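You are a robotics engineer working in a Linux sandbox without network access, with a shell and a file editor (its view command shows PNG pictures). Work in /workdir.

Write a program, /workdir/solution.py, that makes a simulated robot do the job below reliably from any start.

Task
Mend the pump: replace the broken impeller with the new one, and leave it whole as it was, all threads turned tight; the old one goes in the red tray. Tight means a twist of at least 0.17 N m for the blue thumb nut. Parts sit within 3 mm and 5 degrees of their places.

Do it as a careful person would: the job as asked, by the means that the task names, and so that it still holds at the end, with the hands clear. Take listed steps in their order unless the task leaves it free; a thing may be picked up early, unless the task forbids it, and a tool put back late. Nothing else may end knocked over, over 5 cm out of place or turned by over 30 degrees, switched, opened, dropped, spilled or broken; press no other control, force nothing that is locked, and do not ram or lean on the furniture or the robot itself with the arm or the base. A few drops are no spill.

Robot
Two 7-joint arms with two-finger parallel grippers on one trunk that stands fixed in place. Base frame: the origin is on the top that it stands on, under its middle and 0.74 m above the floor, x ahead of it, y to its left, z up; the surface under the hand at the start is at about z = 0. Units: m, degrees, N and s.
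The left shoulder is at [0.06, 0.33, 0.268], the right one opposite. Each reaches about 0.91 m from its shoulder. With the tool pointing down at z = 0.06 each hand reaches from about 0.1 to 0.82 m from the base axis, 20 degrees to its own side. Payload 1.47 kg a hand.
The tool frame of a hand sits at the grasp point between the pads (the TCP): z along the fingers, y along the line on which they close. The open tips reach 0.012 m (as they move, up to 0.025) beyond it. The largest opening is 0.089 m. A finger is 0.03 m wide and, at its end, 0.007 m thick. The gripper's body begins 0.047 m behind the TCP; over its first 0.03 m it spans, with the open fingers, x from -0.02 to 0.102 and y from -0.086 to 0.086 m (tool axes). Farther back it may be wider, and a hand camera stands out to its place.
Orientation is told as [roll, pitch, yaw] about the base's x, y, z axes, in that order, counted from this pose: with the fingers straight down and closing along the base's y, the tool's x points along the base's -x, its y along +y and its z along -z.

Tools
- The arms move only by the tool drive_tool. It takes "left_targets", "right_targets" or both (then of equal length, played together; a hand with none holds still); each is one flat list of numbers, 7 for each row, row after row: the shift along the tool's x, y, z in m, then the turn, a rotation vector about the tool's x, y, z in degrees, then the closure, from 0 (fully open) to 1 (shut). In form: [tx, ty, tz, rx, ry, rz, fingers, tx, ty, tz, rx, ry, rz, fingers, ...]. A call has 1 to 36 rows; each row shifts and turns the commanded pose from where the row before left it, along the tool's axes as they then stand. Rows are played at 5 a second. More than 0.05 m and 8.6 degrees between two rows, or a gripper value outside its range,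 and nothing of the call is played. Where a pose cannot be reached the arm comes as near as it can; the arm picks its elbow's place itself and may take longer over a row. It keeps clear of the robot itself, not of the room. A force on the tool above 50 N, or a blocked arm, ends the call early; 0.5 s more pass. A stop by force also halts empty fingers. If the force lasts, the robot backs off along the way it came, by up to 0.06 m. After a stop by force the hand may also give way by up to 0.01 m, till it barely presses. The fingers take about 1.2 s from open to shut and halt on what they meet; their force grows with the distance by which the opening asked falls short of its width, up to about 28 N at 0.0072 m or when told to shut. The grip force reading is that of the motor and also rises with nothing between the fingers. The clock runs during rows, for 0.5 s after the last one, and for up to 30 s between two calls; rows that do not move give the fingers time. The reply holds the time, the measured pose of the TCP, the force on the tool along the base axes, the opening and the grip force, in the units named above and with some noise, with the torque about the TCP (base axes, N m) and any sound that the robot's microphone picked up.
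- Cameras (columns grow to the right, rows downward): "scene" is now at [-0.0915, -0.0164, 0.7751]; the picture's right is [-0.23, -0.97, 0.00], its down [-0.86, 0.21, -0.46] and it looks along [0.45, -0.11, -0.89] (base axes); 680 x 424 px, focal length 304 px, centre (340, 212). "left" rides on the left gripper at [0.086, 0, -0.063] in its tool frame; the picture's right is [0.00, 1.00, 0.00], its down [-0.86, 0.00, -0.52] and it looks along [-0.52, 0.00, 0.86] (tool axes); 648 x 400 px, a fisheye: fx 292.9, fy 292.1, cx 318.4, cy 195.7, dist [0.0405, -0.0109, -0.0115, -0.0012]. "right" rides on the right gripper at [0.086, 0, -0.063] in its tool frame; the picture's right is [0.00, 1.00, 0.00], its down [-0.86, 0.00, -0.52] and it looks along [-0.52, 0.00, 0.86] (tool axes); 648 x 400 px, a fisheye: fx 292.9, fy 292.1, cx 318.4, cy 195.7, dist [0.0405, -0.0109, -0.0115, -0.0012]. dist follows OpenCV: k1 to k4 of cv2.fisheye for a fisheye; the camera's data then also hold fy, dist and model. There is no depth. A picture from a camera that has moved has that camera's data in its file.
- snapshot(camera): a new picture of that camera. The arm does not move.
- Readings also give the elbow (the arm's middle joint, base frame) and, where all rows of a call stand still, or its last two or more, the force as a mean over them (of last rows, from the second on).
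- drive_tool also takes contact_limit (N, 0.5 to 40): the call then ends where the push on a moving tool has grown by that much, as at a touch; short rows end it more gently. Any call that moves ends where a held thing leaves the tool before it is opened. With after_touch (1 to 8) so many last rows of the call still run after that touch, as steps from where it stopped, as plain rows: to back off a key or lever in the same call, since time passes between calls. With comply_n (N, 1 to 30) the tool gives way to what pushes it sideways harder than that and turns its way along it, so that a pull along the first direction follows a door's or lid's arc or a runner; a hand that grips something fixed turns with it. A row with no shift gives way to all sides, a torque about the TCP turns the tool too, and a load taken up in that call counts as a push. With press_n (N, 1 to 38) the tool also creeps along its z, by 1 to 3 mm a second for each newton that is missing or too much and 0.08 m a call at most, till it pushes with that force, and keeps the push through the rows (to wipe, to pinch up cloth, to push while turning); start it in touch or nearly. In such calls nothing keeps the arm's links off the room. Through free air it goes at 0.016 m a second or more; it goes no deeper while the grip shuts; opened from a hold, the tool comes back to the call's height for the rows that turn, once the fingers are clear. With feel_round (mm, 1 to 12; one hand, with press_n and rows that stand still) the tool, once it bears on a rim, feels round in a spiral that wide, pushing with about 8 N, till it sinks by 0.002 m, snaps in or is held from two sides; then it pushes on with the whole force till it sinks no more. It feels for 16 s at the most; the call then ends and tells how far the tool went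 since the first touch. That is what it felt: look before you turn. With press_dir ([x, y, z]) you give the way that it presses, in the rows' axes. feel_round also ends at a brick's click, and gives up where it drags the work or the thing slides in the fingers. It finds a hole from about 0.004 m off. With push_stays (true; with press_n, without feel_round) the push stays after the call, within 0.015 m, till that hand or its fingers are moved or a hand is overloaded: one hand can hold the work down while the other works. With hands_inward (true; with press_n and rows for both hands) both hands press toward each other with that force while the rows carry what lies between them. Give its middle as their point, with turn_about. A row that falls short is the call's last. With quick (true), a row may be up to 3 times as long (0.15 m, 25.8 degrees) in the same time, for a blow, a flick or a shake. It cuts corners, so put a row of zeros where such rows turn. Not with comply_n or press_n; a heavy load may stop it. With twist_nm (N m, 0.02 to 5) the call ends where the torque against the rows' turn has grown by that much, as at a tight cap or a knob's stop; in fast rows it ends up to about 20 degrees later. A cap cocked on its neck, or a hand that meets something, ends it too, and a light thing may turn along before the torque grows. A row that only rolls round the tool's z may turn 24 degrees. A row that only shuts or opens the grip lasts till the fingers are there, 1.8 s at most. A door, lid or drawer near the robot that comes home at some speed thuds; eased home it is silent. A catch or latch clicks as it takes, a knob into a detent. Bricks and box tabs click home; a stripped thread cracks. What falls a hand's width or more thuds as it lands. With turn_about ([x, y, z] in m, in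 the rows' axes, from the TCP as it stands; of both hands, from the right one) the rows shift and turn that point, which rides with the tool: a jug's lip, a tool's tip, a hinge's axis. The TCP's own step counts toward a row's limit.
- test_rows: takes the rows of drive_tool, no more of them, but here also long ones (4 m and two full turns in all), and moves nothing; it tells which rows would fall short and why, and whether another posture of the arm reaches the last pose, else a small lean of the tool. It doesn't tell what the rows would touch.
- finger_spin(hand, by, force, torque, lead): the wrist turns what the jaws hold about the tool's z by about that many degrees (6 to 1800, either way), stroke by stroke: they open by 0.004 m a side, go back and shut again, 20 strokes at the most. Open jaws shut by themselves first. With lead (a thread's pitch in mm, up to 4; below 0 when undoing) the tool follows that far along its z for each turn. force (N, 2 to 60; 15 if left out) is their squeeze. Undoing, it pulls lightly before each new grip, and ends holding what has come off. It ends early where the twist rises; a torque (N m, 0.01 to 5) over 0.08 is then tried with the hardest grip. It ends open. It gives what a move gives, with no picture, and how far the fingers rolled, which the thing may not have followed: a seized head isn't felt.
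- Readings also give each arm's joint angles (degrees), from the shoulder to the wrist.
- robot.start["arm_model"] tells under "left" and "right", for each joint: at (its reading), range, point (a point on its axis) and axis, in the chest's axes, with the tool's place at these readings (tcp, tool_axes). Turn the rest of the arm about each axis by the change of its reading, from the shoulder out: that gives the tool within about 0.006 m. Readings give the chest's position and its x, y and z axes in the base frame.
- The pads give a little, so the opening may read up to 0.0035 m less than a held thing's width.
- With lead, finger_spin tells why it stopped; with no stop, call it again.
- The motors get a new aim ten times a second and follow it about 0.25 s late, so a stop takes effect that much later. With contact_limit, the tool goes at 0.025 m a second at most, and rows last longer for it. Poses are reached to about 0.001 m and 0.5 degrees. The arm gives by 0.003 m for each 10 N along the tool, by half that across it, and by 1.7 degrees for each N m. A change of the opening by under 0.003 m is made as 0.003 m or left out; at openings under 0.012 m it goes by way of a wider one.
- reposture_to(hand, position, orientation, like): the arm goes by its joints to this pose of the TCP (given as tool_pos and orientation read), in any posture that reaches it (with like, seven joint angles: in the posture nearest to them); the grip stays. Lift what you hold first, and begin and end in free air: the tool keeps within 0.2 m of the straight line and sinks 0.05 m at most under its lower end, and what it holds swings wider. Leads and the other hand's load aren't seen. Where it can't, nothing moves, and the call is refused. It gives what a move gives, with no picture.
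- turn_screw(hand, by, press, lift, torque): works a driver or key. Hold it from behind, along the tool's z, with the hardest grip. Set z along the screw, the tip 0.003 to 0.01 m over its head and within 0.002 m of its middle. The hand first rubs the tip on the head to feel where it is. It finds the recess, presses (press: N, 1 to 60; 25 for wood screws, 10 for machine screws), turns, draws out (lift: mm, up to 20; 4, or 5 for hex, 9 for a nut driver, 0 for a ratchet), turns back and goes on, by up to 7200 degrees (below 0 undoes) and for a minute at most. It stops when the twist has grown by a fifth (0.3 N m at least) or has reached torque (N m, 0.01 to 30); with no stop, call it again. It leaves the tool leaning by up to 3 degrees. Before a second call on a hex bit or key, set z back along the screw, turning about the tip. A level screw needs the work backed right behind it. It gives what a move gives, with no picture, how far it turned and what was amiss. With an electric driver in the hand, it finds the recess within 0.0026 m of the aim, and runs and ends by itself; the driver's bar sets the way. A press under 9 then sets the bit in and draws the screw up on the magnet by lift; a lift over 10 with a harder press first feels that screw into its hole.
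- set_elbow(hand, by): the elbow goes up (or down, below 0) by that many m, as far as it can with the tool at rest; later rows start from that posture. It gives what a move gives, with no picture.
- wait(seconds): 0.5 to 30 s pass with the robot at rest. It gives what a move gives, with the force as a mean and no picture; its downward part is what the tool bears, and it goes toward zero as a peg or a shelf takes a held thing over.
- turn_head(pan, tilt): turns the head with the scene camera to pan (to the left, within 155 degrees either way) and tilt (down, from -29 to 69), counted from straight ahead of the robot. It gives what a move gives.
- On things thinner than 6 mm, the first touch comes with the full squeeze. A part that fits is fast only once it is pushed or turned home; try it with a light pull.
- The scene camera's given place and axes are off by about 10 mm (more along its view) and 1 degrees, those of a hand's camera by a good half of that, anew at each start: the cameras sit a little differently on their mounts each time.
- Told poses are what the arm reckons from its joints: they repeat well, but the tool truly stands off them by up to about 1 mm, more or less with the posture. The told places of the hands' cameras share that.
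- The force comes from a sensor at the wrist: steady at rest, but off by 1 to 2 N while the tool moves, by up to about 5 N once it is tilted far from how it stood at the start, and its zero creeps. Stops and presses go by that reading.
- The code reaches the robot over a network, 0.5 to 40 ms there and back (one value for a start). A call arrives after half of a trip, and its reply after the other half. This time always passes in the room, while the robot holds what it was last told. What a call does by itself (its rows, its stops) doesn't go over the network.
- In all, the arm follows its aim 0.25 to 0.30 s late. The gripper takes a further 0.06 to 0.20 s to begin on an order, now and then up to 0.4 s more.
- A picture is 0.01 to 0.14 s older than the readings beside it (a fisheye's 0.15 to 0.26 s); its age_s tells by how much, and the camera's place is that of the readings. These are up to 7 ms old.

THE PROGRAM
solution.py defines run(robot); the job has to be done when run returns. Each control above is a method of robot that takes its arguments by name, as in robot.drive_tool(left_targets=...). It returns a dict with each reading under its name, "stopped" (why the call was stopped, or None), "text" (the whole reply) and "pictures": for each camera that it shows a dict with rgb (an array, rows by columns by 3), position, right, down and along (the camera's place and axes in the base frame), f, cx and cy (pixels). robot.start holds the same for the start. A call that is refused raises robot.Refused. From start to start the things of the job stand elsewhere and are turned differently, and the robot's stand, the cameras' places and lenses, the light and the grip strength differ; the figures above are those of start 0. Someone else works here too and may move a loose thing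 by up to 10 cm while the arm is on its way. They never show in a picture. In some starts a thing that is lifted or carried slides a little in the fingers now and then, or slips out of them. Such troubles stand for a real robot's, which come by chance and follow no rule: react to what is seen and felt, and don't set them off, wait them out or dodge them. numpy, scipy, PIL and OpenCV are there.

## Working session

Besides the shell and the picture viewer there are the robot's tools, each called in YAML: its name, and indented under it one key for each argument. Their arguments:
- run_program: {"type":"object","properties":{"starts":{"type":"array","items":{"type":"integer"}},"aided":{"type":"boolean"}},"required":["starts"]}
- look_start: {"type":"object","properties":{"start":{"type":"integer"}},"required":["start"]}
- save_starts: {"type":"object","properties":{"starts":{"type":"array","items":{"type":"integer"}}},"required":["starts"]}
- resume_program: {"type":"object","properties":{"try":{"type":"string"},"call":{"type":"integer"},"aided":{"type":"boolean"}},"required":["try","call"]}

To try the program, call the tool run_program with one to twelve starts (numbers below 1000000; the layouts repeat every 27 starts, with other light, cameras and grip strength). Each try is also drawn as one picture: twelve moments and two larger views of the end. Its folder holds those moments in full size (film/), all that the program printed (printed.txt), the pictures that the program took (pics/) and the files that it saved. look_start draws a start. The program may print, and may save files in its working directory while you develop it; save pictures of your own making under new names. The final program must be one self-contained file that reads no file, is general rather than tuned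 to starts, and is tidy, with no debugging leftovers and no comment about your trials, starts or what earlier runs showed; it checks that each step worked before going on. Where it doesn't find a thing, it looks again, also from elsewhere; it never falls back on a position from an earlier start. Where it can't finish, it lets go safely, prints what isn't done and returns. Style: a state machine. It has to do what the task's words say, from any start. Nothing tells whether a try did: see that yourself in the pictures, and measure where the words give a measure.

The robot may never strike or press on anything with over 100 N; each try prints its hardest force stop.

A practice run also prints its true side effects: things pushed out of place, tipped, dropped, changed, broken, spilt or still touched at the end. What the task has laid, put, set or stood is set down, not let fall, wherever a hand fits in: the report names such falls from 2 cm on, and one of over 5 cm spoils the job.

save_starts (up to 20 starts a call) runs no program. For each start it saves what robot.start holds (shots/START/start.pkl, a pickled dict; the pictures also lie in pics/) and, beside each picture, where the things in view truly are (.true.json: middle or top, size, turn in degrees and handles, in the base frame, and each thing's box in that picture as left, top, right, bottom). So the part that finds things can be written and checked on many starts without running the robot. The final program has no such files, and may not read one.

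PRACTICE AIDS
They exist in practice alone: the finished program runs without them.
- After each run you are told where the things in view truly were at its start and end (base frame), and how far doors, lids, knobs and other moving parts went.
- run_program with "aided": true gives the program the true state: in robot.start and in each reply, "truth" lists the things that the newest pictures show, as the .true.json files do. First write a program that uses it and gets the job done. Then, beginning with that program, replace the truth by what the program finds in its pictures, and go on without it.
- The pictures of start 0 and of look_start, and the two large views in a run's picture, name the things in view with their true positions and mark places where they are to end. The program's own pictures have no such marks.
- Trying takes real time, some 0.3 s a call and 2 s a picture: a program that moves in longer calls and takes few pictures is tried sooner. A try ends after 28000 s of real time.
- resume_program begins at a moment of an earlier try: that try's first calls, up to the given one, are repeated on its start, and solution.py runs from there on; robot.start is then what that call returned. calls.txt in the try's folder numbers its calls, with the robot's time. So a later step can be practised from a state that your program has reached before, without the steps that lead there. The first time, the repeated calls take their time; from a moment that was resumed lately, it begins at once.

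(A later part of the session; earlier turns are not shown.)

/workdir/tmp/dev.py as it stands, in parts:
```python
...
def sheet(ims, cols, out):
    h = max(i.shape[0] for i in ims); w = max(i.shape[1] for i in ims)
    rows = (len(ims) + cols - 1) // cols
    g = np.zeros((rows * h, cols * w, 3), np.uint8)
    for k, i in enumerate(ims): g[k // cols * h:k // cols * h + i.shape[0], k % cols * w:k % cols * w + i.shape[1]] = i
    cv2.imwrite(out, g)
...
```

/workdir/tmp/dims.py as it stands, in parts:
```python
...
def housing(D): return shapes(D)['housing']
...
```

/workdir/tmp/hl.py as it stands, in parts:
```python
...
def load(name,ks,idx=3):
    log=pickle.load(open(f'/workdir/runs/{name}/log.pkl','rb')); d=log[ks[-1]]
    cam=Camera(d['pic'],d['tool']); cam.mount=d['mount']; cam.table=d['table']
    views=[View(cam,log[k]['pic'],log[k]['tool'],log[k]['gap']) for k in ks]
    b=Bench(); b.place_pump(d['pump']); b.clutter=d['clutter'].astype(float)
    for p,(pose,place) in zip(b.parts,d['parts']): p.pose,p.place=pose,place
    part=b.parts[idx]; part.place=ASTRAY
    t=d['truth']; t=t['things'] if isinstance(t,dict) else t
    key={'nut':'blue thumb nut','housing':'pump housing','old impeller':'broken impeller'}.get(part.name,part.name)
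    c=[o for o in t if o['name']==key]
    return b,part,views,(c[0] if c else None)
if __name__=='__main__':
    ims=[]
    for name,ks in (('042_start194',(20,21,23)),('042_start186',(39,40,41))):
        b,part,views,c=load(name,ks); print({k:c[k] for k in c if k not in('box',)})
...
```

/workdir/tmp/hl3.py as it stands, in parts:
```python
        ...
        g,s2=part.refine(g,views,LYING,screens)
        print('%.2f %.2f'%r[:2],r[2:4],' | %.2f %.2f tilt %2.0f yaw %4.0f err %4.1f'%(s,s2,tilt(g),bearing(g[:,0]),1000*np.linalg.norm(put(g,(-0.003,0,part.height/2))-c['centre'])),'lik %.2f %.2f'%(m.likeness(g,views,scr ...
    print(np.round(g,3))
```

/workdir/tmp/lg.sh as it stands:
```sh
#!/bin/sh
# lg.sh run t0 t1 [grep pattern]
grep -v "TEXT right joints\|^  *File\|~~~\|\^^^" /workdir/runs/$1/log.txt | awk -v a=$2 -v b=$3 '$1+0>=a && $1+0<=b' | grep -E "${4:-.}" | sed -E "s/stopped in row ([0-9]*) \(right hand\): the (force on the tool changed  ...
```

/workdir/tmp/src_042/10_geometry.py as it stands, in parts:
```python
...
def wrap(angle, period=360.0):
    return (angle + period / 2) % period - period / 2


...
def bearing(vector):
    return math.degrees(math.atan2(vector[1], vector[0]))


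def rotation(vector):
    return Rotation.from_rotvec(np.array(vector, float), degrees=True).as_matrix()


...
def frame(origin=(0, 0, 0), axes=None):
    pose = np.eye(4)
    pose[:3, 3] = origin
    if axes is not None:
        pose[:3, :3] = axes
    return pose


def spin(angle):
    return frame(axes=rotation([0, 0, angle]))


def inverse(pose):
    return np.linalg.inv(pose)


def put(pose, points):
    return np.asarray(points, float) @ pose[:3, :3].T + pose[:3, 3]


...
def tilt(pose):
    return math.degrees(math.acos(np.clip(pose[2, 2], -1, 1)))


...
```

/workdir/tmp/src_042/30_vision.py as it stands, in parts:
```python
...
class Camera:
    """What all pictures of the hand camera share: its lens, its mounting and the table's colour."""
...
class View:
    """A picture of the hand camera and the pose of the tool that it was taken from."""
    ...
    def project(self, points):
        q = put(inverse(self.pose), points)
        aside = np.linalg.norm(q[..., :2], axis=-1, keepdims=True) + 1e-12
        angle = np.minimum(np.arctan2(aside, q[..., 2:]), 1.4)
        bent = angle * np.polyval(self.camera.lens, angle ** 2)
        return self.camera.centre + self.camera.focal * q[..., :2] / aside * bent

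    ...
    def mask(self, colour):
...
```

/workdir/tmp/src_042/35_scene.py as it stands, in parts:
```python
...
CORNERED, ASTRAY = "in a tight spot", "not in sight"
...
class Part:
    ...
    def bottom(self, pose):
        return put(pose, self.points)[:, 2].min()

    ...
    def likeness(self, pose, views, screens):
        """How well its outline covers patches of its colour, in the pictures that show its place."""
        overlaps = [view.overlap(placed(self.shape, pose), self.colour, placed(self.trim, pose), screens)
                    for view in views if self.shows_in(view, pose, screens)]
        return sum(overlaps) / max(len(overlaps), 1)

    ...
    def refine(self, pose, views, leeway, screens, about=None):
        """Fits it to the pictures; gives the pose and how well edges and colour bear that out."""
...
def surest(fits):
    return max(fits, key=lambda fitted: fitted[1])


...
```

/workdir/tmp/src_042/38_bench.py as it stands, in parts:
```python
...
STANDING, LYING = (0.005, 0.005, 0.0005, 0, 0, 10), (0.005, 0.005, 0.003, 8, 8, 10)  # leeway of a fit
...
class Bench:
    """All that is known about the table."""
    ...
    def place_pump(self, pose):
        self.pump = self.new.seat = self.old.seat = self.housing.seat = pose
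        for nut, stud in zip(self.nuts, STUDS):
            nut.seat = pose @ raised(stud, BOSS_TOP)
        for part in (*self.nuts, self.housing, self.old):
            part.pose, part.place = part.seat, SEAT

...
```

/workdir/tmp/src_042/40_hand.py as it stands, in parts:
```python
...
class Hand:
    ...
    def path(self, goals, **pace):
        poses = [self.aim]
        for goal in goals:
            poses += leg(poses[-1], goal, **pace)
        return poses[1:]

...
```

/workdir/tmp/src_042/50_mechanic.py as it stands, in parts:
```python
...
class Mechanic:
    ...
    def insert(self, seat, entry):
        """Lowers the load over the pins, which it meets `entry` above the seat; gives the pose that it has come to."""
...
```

```bash
cd /workdir; for s in 167 170 171 172 173 175; do echo == $s; sh tmp/lg.sh 043_start$s 0 9999 'DROPPED|RESCUE|CHEAT|!!|locate housing' | awk '/locate housing/{n++; if(n>14) next} {print}' | cut -c1-150 | head -42; done
```

```text
== 167
 337.3 DROPPED r 70 ([0.225,0.096,0.031],144,-26.0)
 343.4 locate housing n2 0.53 [221.4,92.3,14.8] yaw-24.1 tilt0.0 err[-6.3,-2.4,13.0] tt144 ty-26
 381.8 locate housing n4 0.40 [220.1,88.2,14.0] yaw-29.6 tilt0.0 err[-7.5,-6.3,12.2] tt144 ty-26
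 415.0 locate housing n5 0.40 [220.1,88.2,14.0] yaw-29.6 tilt0.0 err[-7.5,-6.3,12.2] tt144 ty-26
 448.8 locate housing n6 0.40 [220.1,88.2,14.0] yaw-29.6 tilt0.0 err[-7.5,-6.3,12.2] tt144 ty-26
 483.2 locate housing n7 0.40 [220.1,88.2,14.0] yaw-29.6 tilt0.0 err[-7.5,-6.3,12.2] tt144 ty-26
 516.4 locate housing n8 0.40 [220.1,88.2,14.0] yaw-29.6 tilt0.0 err[-7.5,-6.3,12.2] tt144 ty-26
 558.4 locate housing n11 0.40 [220.1,88.2,14.0] yaw-29.6 tilt0.0 err[-7.5,-6.3,12.2] tt144 ty-26
 558.4 !! search: the housing is not to be found
 643.5 locate housing n2 0.48 [224.2,91.7,0.3] yaw-25.8 tilt0.0 err[-3.5,-2.9,-1.5] tt144 ty-26
 680.2 locate housing n4 0.39 [223.6,91.8,-0.5] yaw-25.7 tilt0.0 err[-4.1,-2.9,-2.3] tt144 ty-26
 715.1 locate housing n5 0.39 [223.6,91.8,-0.5] yaw-25.7 tilt0.0 err[-4.1,-2.9,-2.3] tt144 ty-26
 748.1 locate housing n6 0.39 [223.6,91.8,-0.5] yaw-25.7 tilt0.0 err[-4.1,-2.9,-2.3] tt144 ty-26
 781.4 locate housing n7 0.39 [223.6,91.8,-0.5] yaw-25.7 tilt0.0 err[-4.1,-2.9,-2.3] tt144 ty-26
 814.6 locate housing n8 0.39 [223.6,91.8,-0.5] yaw-25.7 tilt0.0 err[-4.1,-2.9,-2.3] tt144 ty-26
 857.3 locate housing n11 0.39 [223.6,91.8,-0.5] yaw-25.7 tilt0.0 err[-4.1,-2.9,-2.3] tt144 ty-26
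 857.3 !! search: the housing is not to be found
 922.0 RESCUE housing False 586 not in sight [152.5,7.1,131.1] yaw-27.6 tilt0.1 err[-75.2,-87.6,129.3] tt144 ty-26
== 170
 345.6 DROPPED r 20 ([0.123,-0.091,0.113],23,-55.0)
 351.8 CHEAT 19 0.87 [131.7,-84.4,86.3] yaw-54.8 tilt22.8 err[-0.5,0.5,0.5] tt23 ty-55
 386.8 RESCUE housing True 42 lying loose [438.7,-269.4,-0.2] yaw-120.1 tilt0.0 err[0.2,1.2,-0.0] tt0 ty-120
 414.5 DROPPED r 64 ([0.012,-0.161,0.031],144,12.0)
 421.9 locate housing n2 0.54 [-93.7,125.2,60.9] yaw-123.7 tilt78.4 err[-81.4,302.5,32.9] tt144 ty12
 461.9 locate housing n4 0.52 [9.2,-168.1,0.0] yaw-0.0 tilt0.0 err[-5.8,-7.1,-1.8] tt144 ty12
 461.9 locate housing n4 0.52 [9.2,-168.1,0.0] yaw-0.0 tilt0.0 err[-5.8,-7.1,-1.8] tt144 ty12
 461.9 locate housing n4 0.52 [9.2,-168.1,0.0] yaw-0.0 tilt0.0 err[-5.8,-7.1,-1.8] tt144 ty12
 562.1 locate housing n5 0.42 [9.2,-168.1,0.2] yaw0.0 tilt0.0 err[-5.8,-7.1,-1.6] tt144 ty12
 595.5 locate housing n6 0.43 [8.9,-168.7,0.1] yaw-0.2 tilt0.0 err[-6.1,-7.7,-1.7] tt144 ty12
 628.7 locate housing n7 0.45 [6.0,-168.8,0.1] yaw0.2 tilt0.0 err[-9.0,-7.8,-1.7] tt144 ty12
 665.9 locate housing n9 0.42 [13.7,-168.7,0.3] yaw-0.1 tilt0.0 err[-1.3,-7.7,-1.5] tt144 ty12
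 709.0 locate housing n12 0.42 [13.7,-168.7,0.3] yaw-0.1 tilt0.0 err[-1.3,-7.7,-1.5] tt144 ty12
 709.0 !! search: the housing is not to be found
 764.7 locate housing n2 0.53 [-94.8,126.4,61.4] yaw-124.5 tilt79.4 err[-82.4,303.6,32.9] tt144 ty12
 803.7 locate housing n4 0.53 [8.5,-168.3,-0.0] yaw-0.1 tilt0.0 err[-6.5,-7.3,-1.8] tt144 ty12
 803.7 locate housing n4 0.53 [8.5,-168.3,-0.0] yaw-0.1 tilt0.0 err[-6.5,-7.3,-1.8] tt144 ty12
 803.7 locate housing n4 0.53 [8.5,-168.3,-0.0] yaw-0.1 tilt0.0 err[-6.5,-7.3,-1.8] tt144 ty12
 903.8 locate housing n5 0.47 [0.3,-168.5,0.0] yaw-0.1 tilt0.0 err[-14.7,-7.5,-1.8] tt144 ty12
1050.7 !! search: the housing is not to be found
1391.9 !! search: the housing is not to be found
1732.5 !! search: the housing is not to be found
1776.3 RESCUE housing False 1363 not in sight [109.8,-115.1,139.6] yaw-6.9 tilt0.1 err[94.8,46.2,137.8] tt144 ty12
== 171
 340.6 DROPPED r 40 ([0.077,-0.087,0.099],47,8.0)
 348.2 CHEAT 19 0.92 [99.5,-79.9,81.3] yaw8.0 tilt46.6 err[0.3,0.3,0.2] tt47 ty8
 398.8 RESCUE housing True 59 lying loose [529.9,-323.6,0.3] yaw-108.6 tilt0.0 err[0.9,0.3,0.5] tt0 ty-109
 430.8 DROPPED r 61 ([0.017,0.151,0.031],144,69.0)
 437.2 locate housing n2 0.50 [-0.1,160.1,-0.2] yaw73.2 tilt0.0 err[-17.9,6.2,-2.0] tt144 ty69
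 457.5 locate housing n4 0.36 [8.4,153.2,0.3] yaw70.7 tilt0.0 err[-9.6,-0.6,-1.5] tt144 ty69
 495.6 locate housing n5 0.36 [8.4,153.2,0.3] yaw70.7 tilt0.0 err[-9.6,-0.6,-1.5] tt144 ty69
 529.0 locate housing n6 0.36 [12.9,135.1,-0.0] yaw-60.3 tilt0.0 err[-5.6,-13.3,-1.8] tt144 ty69
 562.3 locate housing n7 0.36 [12.9,135.1,-0.0] yaw-60.3 tilt0.0 err[-5.6,-13.3,-1.8] tt144 ty69
 595.4 locate housing n8 0.36 [12.9,135.1,-0.0] yaw-60.3 tilt0.0 err[-5.6,-13.3,-1.8] tt144 ty69
 639.0 locate housing n11 0.36 [12.9,135.1,-0.0] yaw-60.3 tilt0.0 err[-5.6,-13.3,-1.8] tt144 ty69
 639.0 !! search: the housing is not to be found
 695.9 locate housing n2 0.51 [-0.6,155.2,-0.3] yaw129.7 tilt0.0 err[-15.7,1.8,-2.1] tt144 ty69
 732.5 locate housing n4 0.38 [15.9,150.6,-0.3] yaw65.1 tilt0.0 err[-2.4,-3.1,-2.1] tt144 ty69
 766.6 locate housing n5 0.38 [15.9,150.6,-0.3] yaw65.1 tilt0.0 err[-2.4,-3.1,-2.1] tt144 ty69
 800.1 locate housing n6 0.39 [13.3,148.1,-0.0] yaw64.9 tilt0.0 err[-5.0,-5.6,-1.8] tt144 ty69
 835.5 locate housing n7 0.39 [13.3,148.1,-0.0] yaw64.9 tilt0.0 err[-5.0,-5.6,-1.8] tt144 ty69
 868.6 locate housing n8 0.39 [13.3,148.1,-0.0] yaw64.9 tilt0.0 err[-5.0,-5.6,-1.8] tt144 ty69
 912.4 locate housing n11 0.39 [13.3,148.1,-0.0] yaw64.9 tilt0.0 err[-5.0,-5.6,-1.8] tt144 ty69
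 912.4 !! search: the housing is not to be found
1020.1 !! search: the arm falls short of its aim
1022.9 !! recover: the arm falls short of its aim
1025.8 !! recover: the arm falls short of its aim
1025.8 RESCUE housing False 596 not in sight [100.1,-26.3,135.5] yaw-8.0 tilt0.1 err[80.2,-176.9,133.7] tt144 ty69
== 172
 339.0 DROPPED r 65 ([0.359,-0.116,0.031],144,-89.0)
 345.1 locate housing n2 0.48 [97.0,276.1,65.6] yaw78.6 tilt94.6 err[-233.2,388.7,29.6] tt144 ty-89
 361.2 locate housing n3 0.42 [357.0,-118.7,-0.0] yaw-85.6 tilt0.0 err[-2.2,0.3,-1.8] tt144 ty-89
 390.9 locate housing n4 0.46 [355.1,-118.4,-0.1] yaw-89.4 tilt0.0 err[-4.0,0.6,-1.9] tt144 ty-89
 427.6 locate housing n6 0.40 [353.0,-118.3,0.2] yaw-90.6 tilt0.0 err[-6.0,0.7,-1.6] tt144 ty-89
 462.0 locate housing n7 0.40 [353.0,-118.3,0.2] yaw-90.6 tilt0.0 err[-6.0,0.7,-1.6] tt144 ty-89
 495.2 locate housing n8 0.40 [353.0,-118.3,0.2] yaw-90.6 tilt0.0 err[-6.0,0.7,-1.6] tt144 ty-89
 528.4 locate housing n9 0.42 [358.4,-116.1,0.3] yaw-85.4 tilt0.0 err[-0.8,2.8,-1.5] tt144 ty-89
 569.3 locate housing n12 0.42 [358.4,-116.1,0.3] yaw-85.4 tilt0.0 err[-0.8,2.8,-1.5] tt144 ty-89
 569.3 !! search: the housing is not to be found
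 624.7 locate housing n2 0.48 [352.3,-116.4,-0.5] yaw-90.7 tilt0.0 err[-6.6,2.6,-2.3] tt144 ty-89
 662.8 locate housing n4 0.38 [352.4,-116.4,-0.3] yaw-90.5 tilt0.0 err[-6.6,2.6,-2.1] tt144 ty-89
 696.5 locate housing n5 0.38 [352.4,-116.4,-0.3] yaw-90.5 tilt0.0 err[-6.6,2.6,-2.1] tt144 ty-89
 729.7 locate housing n6 0.38 [352.4,-116.4,-0.3] yaw-90.5 tilt0.0 err[-6.6,2.6,-2.1] tt144 ty-89
 762.9 locate housing n7 0.38 [352.4,-116.4,-0.3] yaw-90.5 tilt0.0 err[-6.6,2.6,-2.1] tt144 ty-89
 796.1 locate housing n8 0.38 [352.4,-116.4,-0.3] yaw-90.5 tilt0.0 err[-6.6,2.6,-2.1] tt144 ty-89
 837.0 !! search: the housing is not to be found
1137.5 !! search: the housing is not to be found
1383.5 !! search: the housing is not to be found
1428.4 RESCUE housing False 1090 not in sight [265.7,-81.0,127.6] yaw-85.1 tilt0.1 err[-93.5,38.0,125.8] tt144 ty-89
== 173
 385.6 DROPPED r 10 ([0.277,0.086,0.112],12,-51.0)
 393.3 CHEAT 19 0.89 [274.1,87.8,83.8] yaw-51.2 tilt11.9 err[0.1,0.5,1.0] tt12 ty-51
 444.7 RESCUE housing True 60 lying loose [313.7,-397.3,-0.1] yaw-153.1 tilt0.0 err[0.3,0.0,0.1] tt0 ty-153
 473.8 DROPPED r 50 ([0.461,0.295,0.03],121,-47.0)
 480.7 locate housing n2 0.51 [100.2,-255.8,50.9] yaw51.6 tilt80.1 err[-385.1,-535.1,26.1] tt121 ty-47
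 519.2 locate housing n4 0.49 [483.1,311.9,-0.1] yaw100.2 tilt0.0 err[22.6,13.9,-0.9] tt121 ty-47
 554.5 locate housing n5 0.49 [483.1,311.9,-0.1] yaw100.2 tilt0.0 err[22.6,13.9,-0.9] tt121 ty-47
 554.5 locate housing n5 0.49 [483.1,311.9,-0.1] yaw100.2 tilt0.0 err[22.6,13.9,-0.9] tt121 ty-47
 589.1 locate housing n6 0.49 [483.1,311.9,-0.1] yaw100.2 tilt0.0 err[22.6,13.9,-0.9] tt121 ty-47
 589.1 locate housing n6 0.49 [483.1,311.9,-0.1] yaw100.2 tilt0.0 err[22.6,13.9,-0.9] tt121 ty-47
 622.5 locate housing n7 0.49 [483.1,311.9,-0.1] yaw100.2 tilt0.0 err[22.6,13.9,-0.9] tt121 ty-47
 622.5 locate housing n7 0.49 [483.1,311.9,-0.1] yaw100.2 tilt0.0 err[22.6,13.9,-0.9] tt121 ty-47
 656.6 locate housing n8 0.49 [483.1,311.9,-0.1] yaw100.2 tilt0.0 err[22.6,13.9,-0.9] tt121 ty-47
 656.6 locate housing n8 0.49 [483.1,311.9,-0.1] yaw100.2 tilt0.0 err[22.6,13.9,-0.9] tt121 ty-47
 700.0 locate housing n11 0.49 [483.1,311.9,-0.1] yaw100.2 tilt0.0 err[22.6,13.9,-0.9] tt121 ty-47
 700.0 locate housing n11 0.49 [483.1,311.9,-0.1] yaw100.2 tilt0.0 err[22.6,13.9,-0.9] tt121 ty-47
 700.0 !! search: the housing is not to be found
 753.5 locate housing n2 0.52 [92.3,-242.3,58.9] yaw50.0 tilt101.0 err[-348.7,-558.0,23.3] tt121 ty-47
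 794.2 locate housing n4 0.45 [488.4,-542.6,51.1] yaw171.5 tilt94.6 err[26.1,-866.9,18.8] tt121 ty-47
 967.6 !! search: the housing is not to be found
1184.8 !! search: the housing is not to be found
1412.7 !! search: the housing is not to be found
1456.2 RESCUE housing False 983 not in sight [274.8,147.7,127.5] yaw-70.2 tilt0.1 err[-187.3,-144.6,126.7] tt121 ty-47
== 175
 349.9 DROPPED r 70 ([0.205,0.36,0.029],0,-176.0)
 356.0 locate housing n2 0.49 [201.7,360.2,-0.0] yaw140.5 tilt0.0 err[-0.9,-1.7,0.2] tt0 ty-176
 387.3 locate housing n4 0.79 [202.0,360.3,0.1] yaw-176.2 tilt0.0 err[-0.0,0.5,0.3] tt0 ty-176
 387.3 RESCUE housing True 38 lying loose [202.0,360.3,0.1] yaw-176.2 tilt0.0 err[-0.0,0.5,0.3] tt0 ty-176
 420.0 DROPPED r 37 ([0.27,0.146,0.099],48,-75.0)
 426.0 CHEAT 27 0.85 [252.4,131.0,80.0] yaw-74.5 tilt47.9 err[-0.7,0.3,-0.5] tt48 ty-75
 465.0 RESCUE housing True 46 lying loose [258.0,-277.8,-0.0] yaw-178.2 tilt0.0 err[-0.0,0.3,0.2] tt0 ty-178
 495.2 DROPPED r 67 ([0.273,0.142,0.099],47,-102.0)
 501.2 CHEAT 38 0.89 [253.5,128.5,81.0] yaw-101.7 tilt47.6 err[-0.7,0.3,-0.1] tt47 ty-102
 543.6 RESCUE housing True 49 lying loose [242.0,-519.6,0.4] yaw87.8 tilt0.0 err[-0.1,-0.6,0.6] tt0 ty88
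 575.5 DROPPED r 42 ([0.208,0.041,0.104],15,-57.0)
 581.7 CHEAT 49 0.89 [209.0,47.2,75.3] yaw-57.3 tilt14.6 err[-0.6,1.3,0.2] tt15 ty-57
 618.5 RESCUE housing True 44 lying loose [322.1,-363.6,0.0] yaw-135.4 tilt0.0 err[0.2,0.5,0.2] tt0 ty-136
 645.9 DROPPED r 64 ([0.02,0.079,0.031],144,-38.0)
 653.6 locate housing n2 0.52 [2.7,78.6,-0.1] yaw-114.2 tilt0.0 err[-16.0,2.3,-1.9] tt144 ty-38
 692.9 locate housing n4 0.42 [8.8,77.2,0.7] yaw-110.0 tilt0.0 err[-10.1,1.0,-1.1] tt144 ty-38
 726.9 locate housing n5 0.42 [8.8,77.2,0.7] yaw-110.0 tilt0.0 err[-10.1,1.0,-1.1] tt144 ty-38
 760.1 locate housing n6 0.47 [62.1,-270.2,53.4] yaw-70.8 tilt98.4 err[66.9,-333.6,20.3] tt144 ty-38
 795.4 locate housing n7 0.42 [8.8,77.2,0.7] yaw-110.0 tilt0.0 err[-10.1,1.0,-1.1] tt144 ty-38
 831.8 locate housing n8 0.42 [9.9,77.1,-0.0] yaw-109.9 tilt0.0 err[-9.1,0.9,-1.8] tt144 ty-38
 865.0 locate housing n9 0.42 [9.9,77.1,-0.0] yaw-109.9 tilt0.0 err[-9.1,0.9,-1.8] tt144 ty-38
 906.8 locate housing n12 0.42 [9.9,77.1,-0.0] yaw-109.9 tilt0.0 err[-9.1,0.9,-1.8] tt144 ty-38
 906.8 !! search: the housing is not to be found
 960.1 locate housing n2 0.48 [45.8,83.7,49.3] yaw-90.1 tilt90.3 err[-3.4,7.0,20.3] tt144 ty-38
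 998.7 locate housing n4 0.43 [76.4,-261.0,-0.3] yaw-45.1 tilt0.0 err[54.3,-337.9,-2.1] tt144 ty-38
1032.7 locate housing n5 0.46 [66.1,-262.8,52.5] yaw109.9 tilt88.5 err[74.6,-334.7,22.2] tt144 ty-38
1073.2 locate housing n7 0.42 [15.7,80.0,-0.0] yaw-44.5 tilt0.0 err[-6.5,3.1,-1.8] tt144 ty-38
1217.5 !! search: the housing is not to be found
1525.6 !! search: the housing is not to be found
1836.7 !! search: the housing is not to be found
1880.3 RESCUE housing False 1235 not in sight [153.5,70.2,131.8] yaw-126.9 tilt0.2 err[135.2,-6.5,130.0] tt144 ty-38
```

```bash
cd /workdir && for s in 167 170 171 172 173 175; do echo == $s; sh tmp/lg.sh 043_start$s 0 9999 'DROPPED|CHEAT| look [0-9]' | awk '/DROPPED/{n=0; print; next} /CHEAT/{print; next} {n++; if(n<=4 && $1>330) printf "%s ", $3} END{print ""}'; done
cat > tmp/hl6.py <<'E'
import sys; sys.path.insert(0,'/workdir/tmp')
from hl import *
ims=[]
for name,ks in eval(sys.argv[1]):
    b,part,views,c=load(name,ks); print(name,{k:c[k] for k in c if k in('centre','tilt','yaw')})
    for v in views:
        u,w=v.project(np.array(c['centre'])).astype(int); u=np.clip(u,105,540); w=np.clip(w,105,295)
        im=v.rgb[...,::-1].copy(); e=v.mask('pale')&~ndimage.binary_erosion(v.mask('pale')); im[e]=(0,0,255)
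        ims.append(cv2.resize(np.clip(im[w-105:w+105,u-105:u+105],0,255).astype(np.uint8),None,fx=1.5,fy=1.5))
sheet(ims,4,'/workdir/tmp/o.png')
E
```

```text
== 167
 337.3 DROPPED r 70 ([0.225,0.096,0.031],144,-26.0)
18 19 20 21 
== 170
 345.6 DROPPED r 20 ([0.123,-0.091,0.113],23,-55.0)
18 19  351.8 CHEAT 19 0.87 [131.7,-84.4,86.3] yaw-54.8 tilt22.8 err[-0.5,0.5,0.5] tt23 ty-55
20 21  414.5 DROPPED r 64 ([0.012,-0.161,0.031],144,12.0)
29 30 31 32 
== 171
 340.6 DROPPED r 40 ([0.077,-0.087,0.099],47,8.0)
18 19  348.2 CHEAT 19 0.92 [99.5,-79.9,81.3] yaw8.0 tilt46.6 err[0.3,0.3,0.2] tt47 ty8
20 21  430.8 DROPPED r 61 ([0.017,0.151,0.031],144,69.0)
29 30 31 32 
== 172
 339.0 DROPPED r 65 ([0.359,-0.116,0.031],144,-89.0)
18 19 20 21 
== 173
 385.6 DROPPED r 10 ([0.277,0.086,0.112],12,-51.0)
18 19  393.3 CHEAT 19 0.89 [274.1,87.8,83.8] yaw-51.2 tilt11.9 err[0.1,0.5,1.0] tt12 ty-51
20 21  473.8 DROPPED r 50 ([0.461,0.295,0.03],121,-47.0)
29 30 31 32 
== 175
 349.9 DROPPED r 70 ([0.205,0.36,0.029],0,-176.0)
18 19 20 21  420.0 DROPPED r 37 ([0.27,0.146,0.099],48,-75.0)
26 27  426.0 CHEAT 27 0.85 [252.4,131.0,80.0] yaw-74.5 tilt47.9 err[-0.7,0.3,-0.5] tt48 ty-75
28 29  495.2 DROPPED r 67 ([0.273,0.142,0.099],47,-102.0)
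37 38  501.2 CHEAT 38 0.89 [253.5,128.5,81.0] yaw-101.7 tilt47.6 err[-0.7,0.3,-0.1] tt47 ty-102
39 40  575.5 DROPPED r 42 ([0.208,0.041,0.104],15,-57.0)
48 49  581.7 CHEAT 49 0.89 [209.0,47.2,75.3] yaw-57.3 tilt14.6 err[-0.6,1.3,0.2] tt15 ty-57
50 51  645.9 DROPPED r 64 ([0.02,0.079,0.031],144,-38.0)
59 60 61 62 
```

```bash
cd /workdir && python3 tmp/hl6.py "[('043_start167',(18,19)),('043_start170',(29,30)),('043_start171',(29,30)),('043_start172',(18,19)),('043_start173',(29,30)),('043_start175',(59,60))]"
```

```text
043_start167 {'centre': [0.225, 0.096, 0.031], 'yaw': -26.0, 'tilt': 144}
043_start170 {'centre': [0.012, -0.161, 0.031], 'yaw': 12.0, 'tilt': 144}
043_start171 {'centre': [0.017, 0.151, 0.031], 'yaw': 69.0, 'tilt': 144}
043_start172 {'centre': [0.359, -0.116, 0.031], 'yaw': -89.0, 'tilt': 144}
043_start173 {'centre': [0.461, 0.295, 0.03], 'yaw': -47.0, 'tilt': 121}
043_start175 {'centre': [0.02, 0.079, 0.031], 'yaw': -38.0, 'tilt': 144}
```

View /workdir/tmp/o.png

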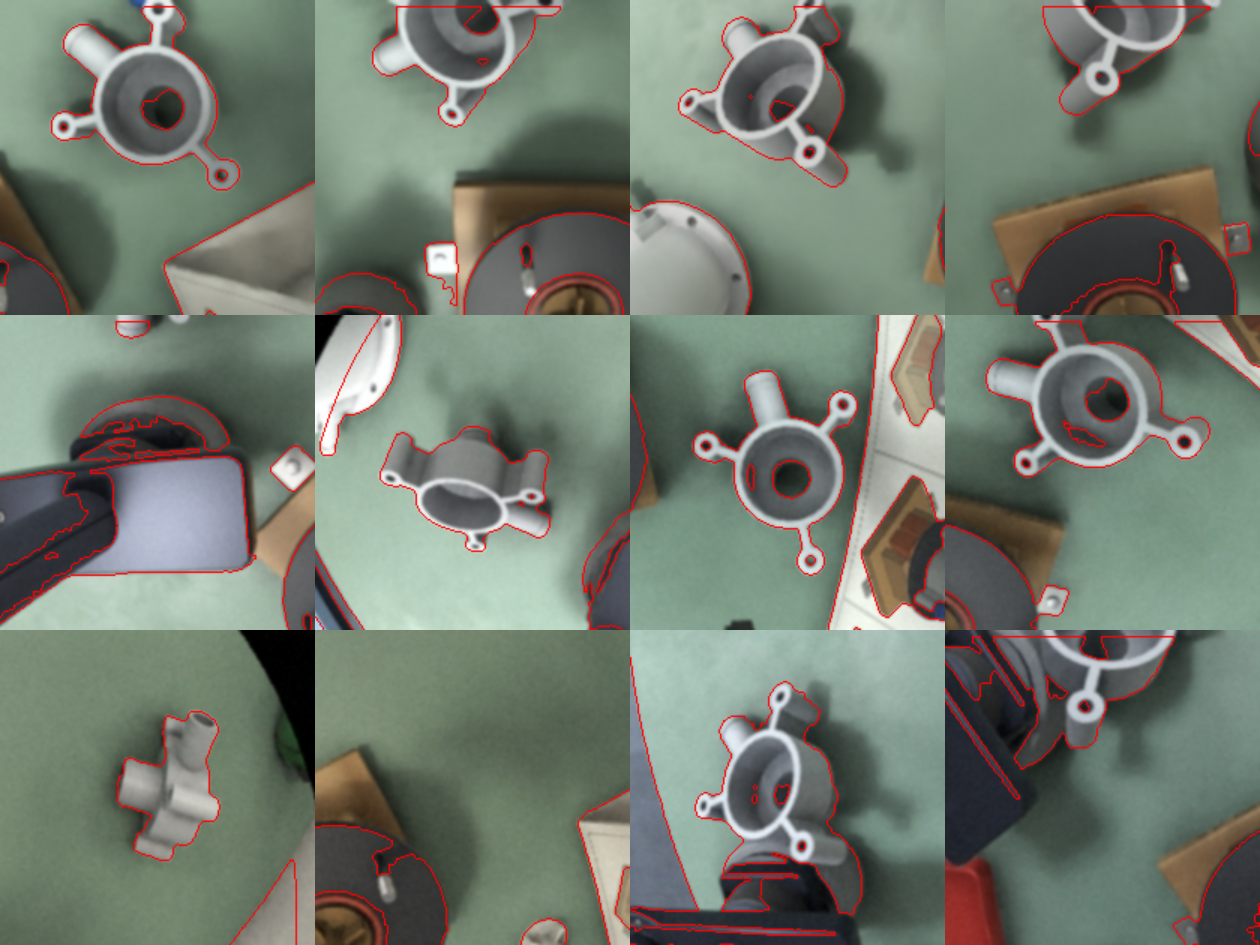

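```bash
cd /workdir && cat > tmp/hset.py <<'E'
import sys; sys.path.insert(0,'/workdir/tmp')
from hl import *
import hl, functools
CASES=[('042_start194',(20,21)),('042_start186',(39,40)),('043_start170',(18,19)),('043_start171',(18,19)),('043_start173',(18,19)),('043_start175',(26,27)),('043_start175',(37,38)),('043_start175',(48,49)),
 ('043_start167',(18,19)),('043_start170',(29,30)),('043_start171',(29,30)),('043_start172',(18,19)),('043_start173',(29,30)),('043_start175',(59,60)),('043_start175',(18,19))]
if __name__=='__main__':
    out=[]
    for name,ks in CASES:
        log=pickle.load(open(f'/workdir/runs/{name}/log.pkl','rb'))
        c=[o for k in ks for o in (log[k]['truth']['things'] if isinstance(log[k]['truth'],dict) else log[k]['truth']) if o['name']=='pump housing' and 'centre' in o][0]
        out.append((name,ks,[log[k] for k in ks],c))
    pickle.dump(out,open('/workdir/tmp/hset.pkl','wb'))
def cases():
    for name,ks,ents,c in pickle.load(open('/workdir/tmp/hset.pkl','rb')):
        d=ents[-1]; cam=Camera(d['pic'],d['tool']); cam.mount=d['mount']; cam.table=d['table']
        views=[View(cam,e['pic'],e['tool'],e['gap']) for e in ents]
        b=Bench(); b.place_pump(d['pump']); b.clutter=d['clutter'].astype(float)
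        for p,(pose,place) in zip(b.parts,d['parts']): p.pose,p.place=pose,place
        b.housing.place=ASTRAY
        yield name[-3:]+'_%d'%ks[0],b,b.housing,views,c
def err(g,c): return 'none' if g is None else 'tilt %3.0f yaw %4.0f err %4.1f'%(tilt(g),bearing(g[:,0]),1000*np.linalg.norm(put(g,(-0.003,0,0.0292))-c['centre']))
E
python3 tmp/hset.py; cat > tmp/hl7.py <<'E'
import sys; sys.path.insert(0,'/workdir/tmp')
from hset import *
import cProfile,pstats
for name,b,part,views,c in cases():
    screens=b.screens(part); point=np.array(c['centre']); gs=[]
    for yaw in range(0, 360, 10):
        for roll in range(0, 360, 3):
            g = frame(point) @ spin(yaw) @ frame(axes=rotation([0, c['tilt'], 0])) @ spin(roll) @ frame(-np.array((-0.003, 0, part.height / 2)))
            if abs(wrap(bearing(g[:, 0]) - c['yaw'])) < 1.6: gs.append(g)
    gs.sort(key=lambda g: -part.likeness(g, views, screens))
    g,s=surest([part.refine(g, views, LYING, screens) for g in gs[:2]])
    m=copy.copy(part); m.colour='bright'
    print(name,c['centre'],c['tilt'],'%.2f'%s,err(g,c),'low dir %.0f'%bearing(-g[2,:3]),'lik %.2f %.2f'%(part.likeness(g,views,screens),m.likeness(g,views,screens)),'bottom %.1f'%(1000*part.bottom(g)),'mid',np.round(1000*put(inverse(b.pump),put(g,part.middle))),flush=True)
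pr=cProfile.Profile(); pr.enable()
for _ in range(50): part.likeness(g,views,screens)
pr.disable(); pstats.Stats(pr).sort_stats('cumtime').print_stats(12)
E
python3 tmp/hl7.py | cut -c1-170
```

```text
194_20 [0.202, -0.113, 0.102] 48 0.88 tilt  48 yaw  -36 err  0.9 low dir -4 lik 0.91 0.76 bottom 35.6 mid [68.  2. 33.]
186_39 [0.266, -0.007, 0.103] 6 0.89 tilt   6 yaw -120 err  0.8 low dir 36 lik 0.87 0.59 bottom 69.2 mid [52.  9. 30.]
170_18 [0.123, -0.091, 0.113] 23 0.87 tilt  23 yaw  -55 err  0.9 low dir -75 lik 0.84 0.48 bottom 69.8 mid [ -5. -36.  40.]
171_18 [0.077, -0.087, 0.099] 47 0.92 tilt  47 yaw    8 err  0.5 low dir -173 lik 0.91 0.79 bottom 36.7 mid [-36. -70.  21.]
173_18 [0.277, 0.086, 0.112] 12 0.89 tilt  12 yaw  -51 err  1.1 low dir 14 lik 0.90 0.62 bottom 71.6 mid [ 9. 14. 40.]
175_26 [0.27, 0.146, 0.099] 48 0.85 tilt  48 yaw  -74 err  0.9 low dir 119 lik 0.84 0.77 bottom 35.0 mid [-51.  58.  23.]
175_37 [0.273, 0.142, 0.099] 47 0.89 tilt  47 yaw -102 err  0.8 low dir 145 lik 0.90 0.78 bottom 38.4 mid [-46.  64.  22.]
175_48 [0.208, 0.041, 0.104] 15 0.89 tilt  15 yaw  -57 err  1.4 low dir -32 lik 0.93 0.67 bottom 62.0 mid [54. -5. 31.]
167_18 [0.225, 0.096, 0.031] 144 0.83 tilt 144 yaw  -26 err  0.4 low dir 157 lik 0.83 0.51 bottom -1.3 mid [-64. 165. -46.]
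170_29 [0.012, -0.161, 0.031] 144 0.84 tilt 144 yaw   12 err  0.8 low dir -158 lik 0.82 0.60 bottom -1.4 mid [ -30. -169.  -47.]
171_29 [0.017, 0.151, 0.031] 144 0.85 tilt 145 yaw   69 err  1.2 low dir -157 lik 0.88 0.33 bottom -1.6 mid [-243.   53.  -47.]
172_18 [0.359, -0.116, 0.031] 144 0.76 tilt 144 yaw  -89 err  1.1 low dir 158 lik 0.67 0.32 bottom -0.2 mid [ 61. 149. -45.]
173_29 [0.461, 0.295, 0.03] 121 0.83 tilt 122 yaw  -47 err  3.2 low dir -63 lik 0.94 0.91 bottom -2.6 mid [-201.  199.  -44.]
175_59 [0.02, 0.079, 0.031] 144 0.89 tilt 144 yaw  -38 err  0.4 low dir -157 lik 0.90 0.47 bottom -0.5 mid [  18. -193.  -46.]
175_18 [0.205, 0.36, 0.029] 0 0.75 tilt   0 yaw -176 err  1.0 low dir 143 lik 0.61 0.18 bottom -0.8 mid [-260.    1.  -45.]
         106551 function calls in 0.280 seconds

   Ordered by: cumulative time
   List reduced from 119 to 12 due to restriction <12>

   ncalls  tottime  percall  cumtime  percall filename:lineno(function)
       50    0.001    0.000    0.280    0.006 /workdir/solution.py:595(likeness)
       50    0.005    0.000    0.231    0.005 /workdir/solution.py:369(overlap)
      200    0.001    0.000    0.109    0.001 /workdir/solution.py:376(<genexpr>)
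      250    0.024    0.000    0.099    0.000 /workdir/solution.py:184(nearest)
       50    0.001    0.000    0.095    0.002 /workdir/solution.py:196(surface)
      500    0.017    0.000    0.093    0.000 /workdir/solution.py:132(surface)
      450    0.027    0.000    0.064    0.000 /workdir/solution.py:120(depth)
      100    0.000    0.000    0.046    0.000 /workdir/solution.py:592(shows_in)
      100    0.001    0.000    0.042    0.000 /workdir/solution.py:329(sees)
     4550    0.040    0.000    0.040    0.000 {method 'reduce' of 'numpy.ufunc' objects}
      150    0.012    0.000    0.033    0.000 /workdir/solution.py:311(rays)
```

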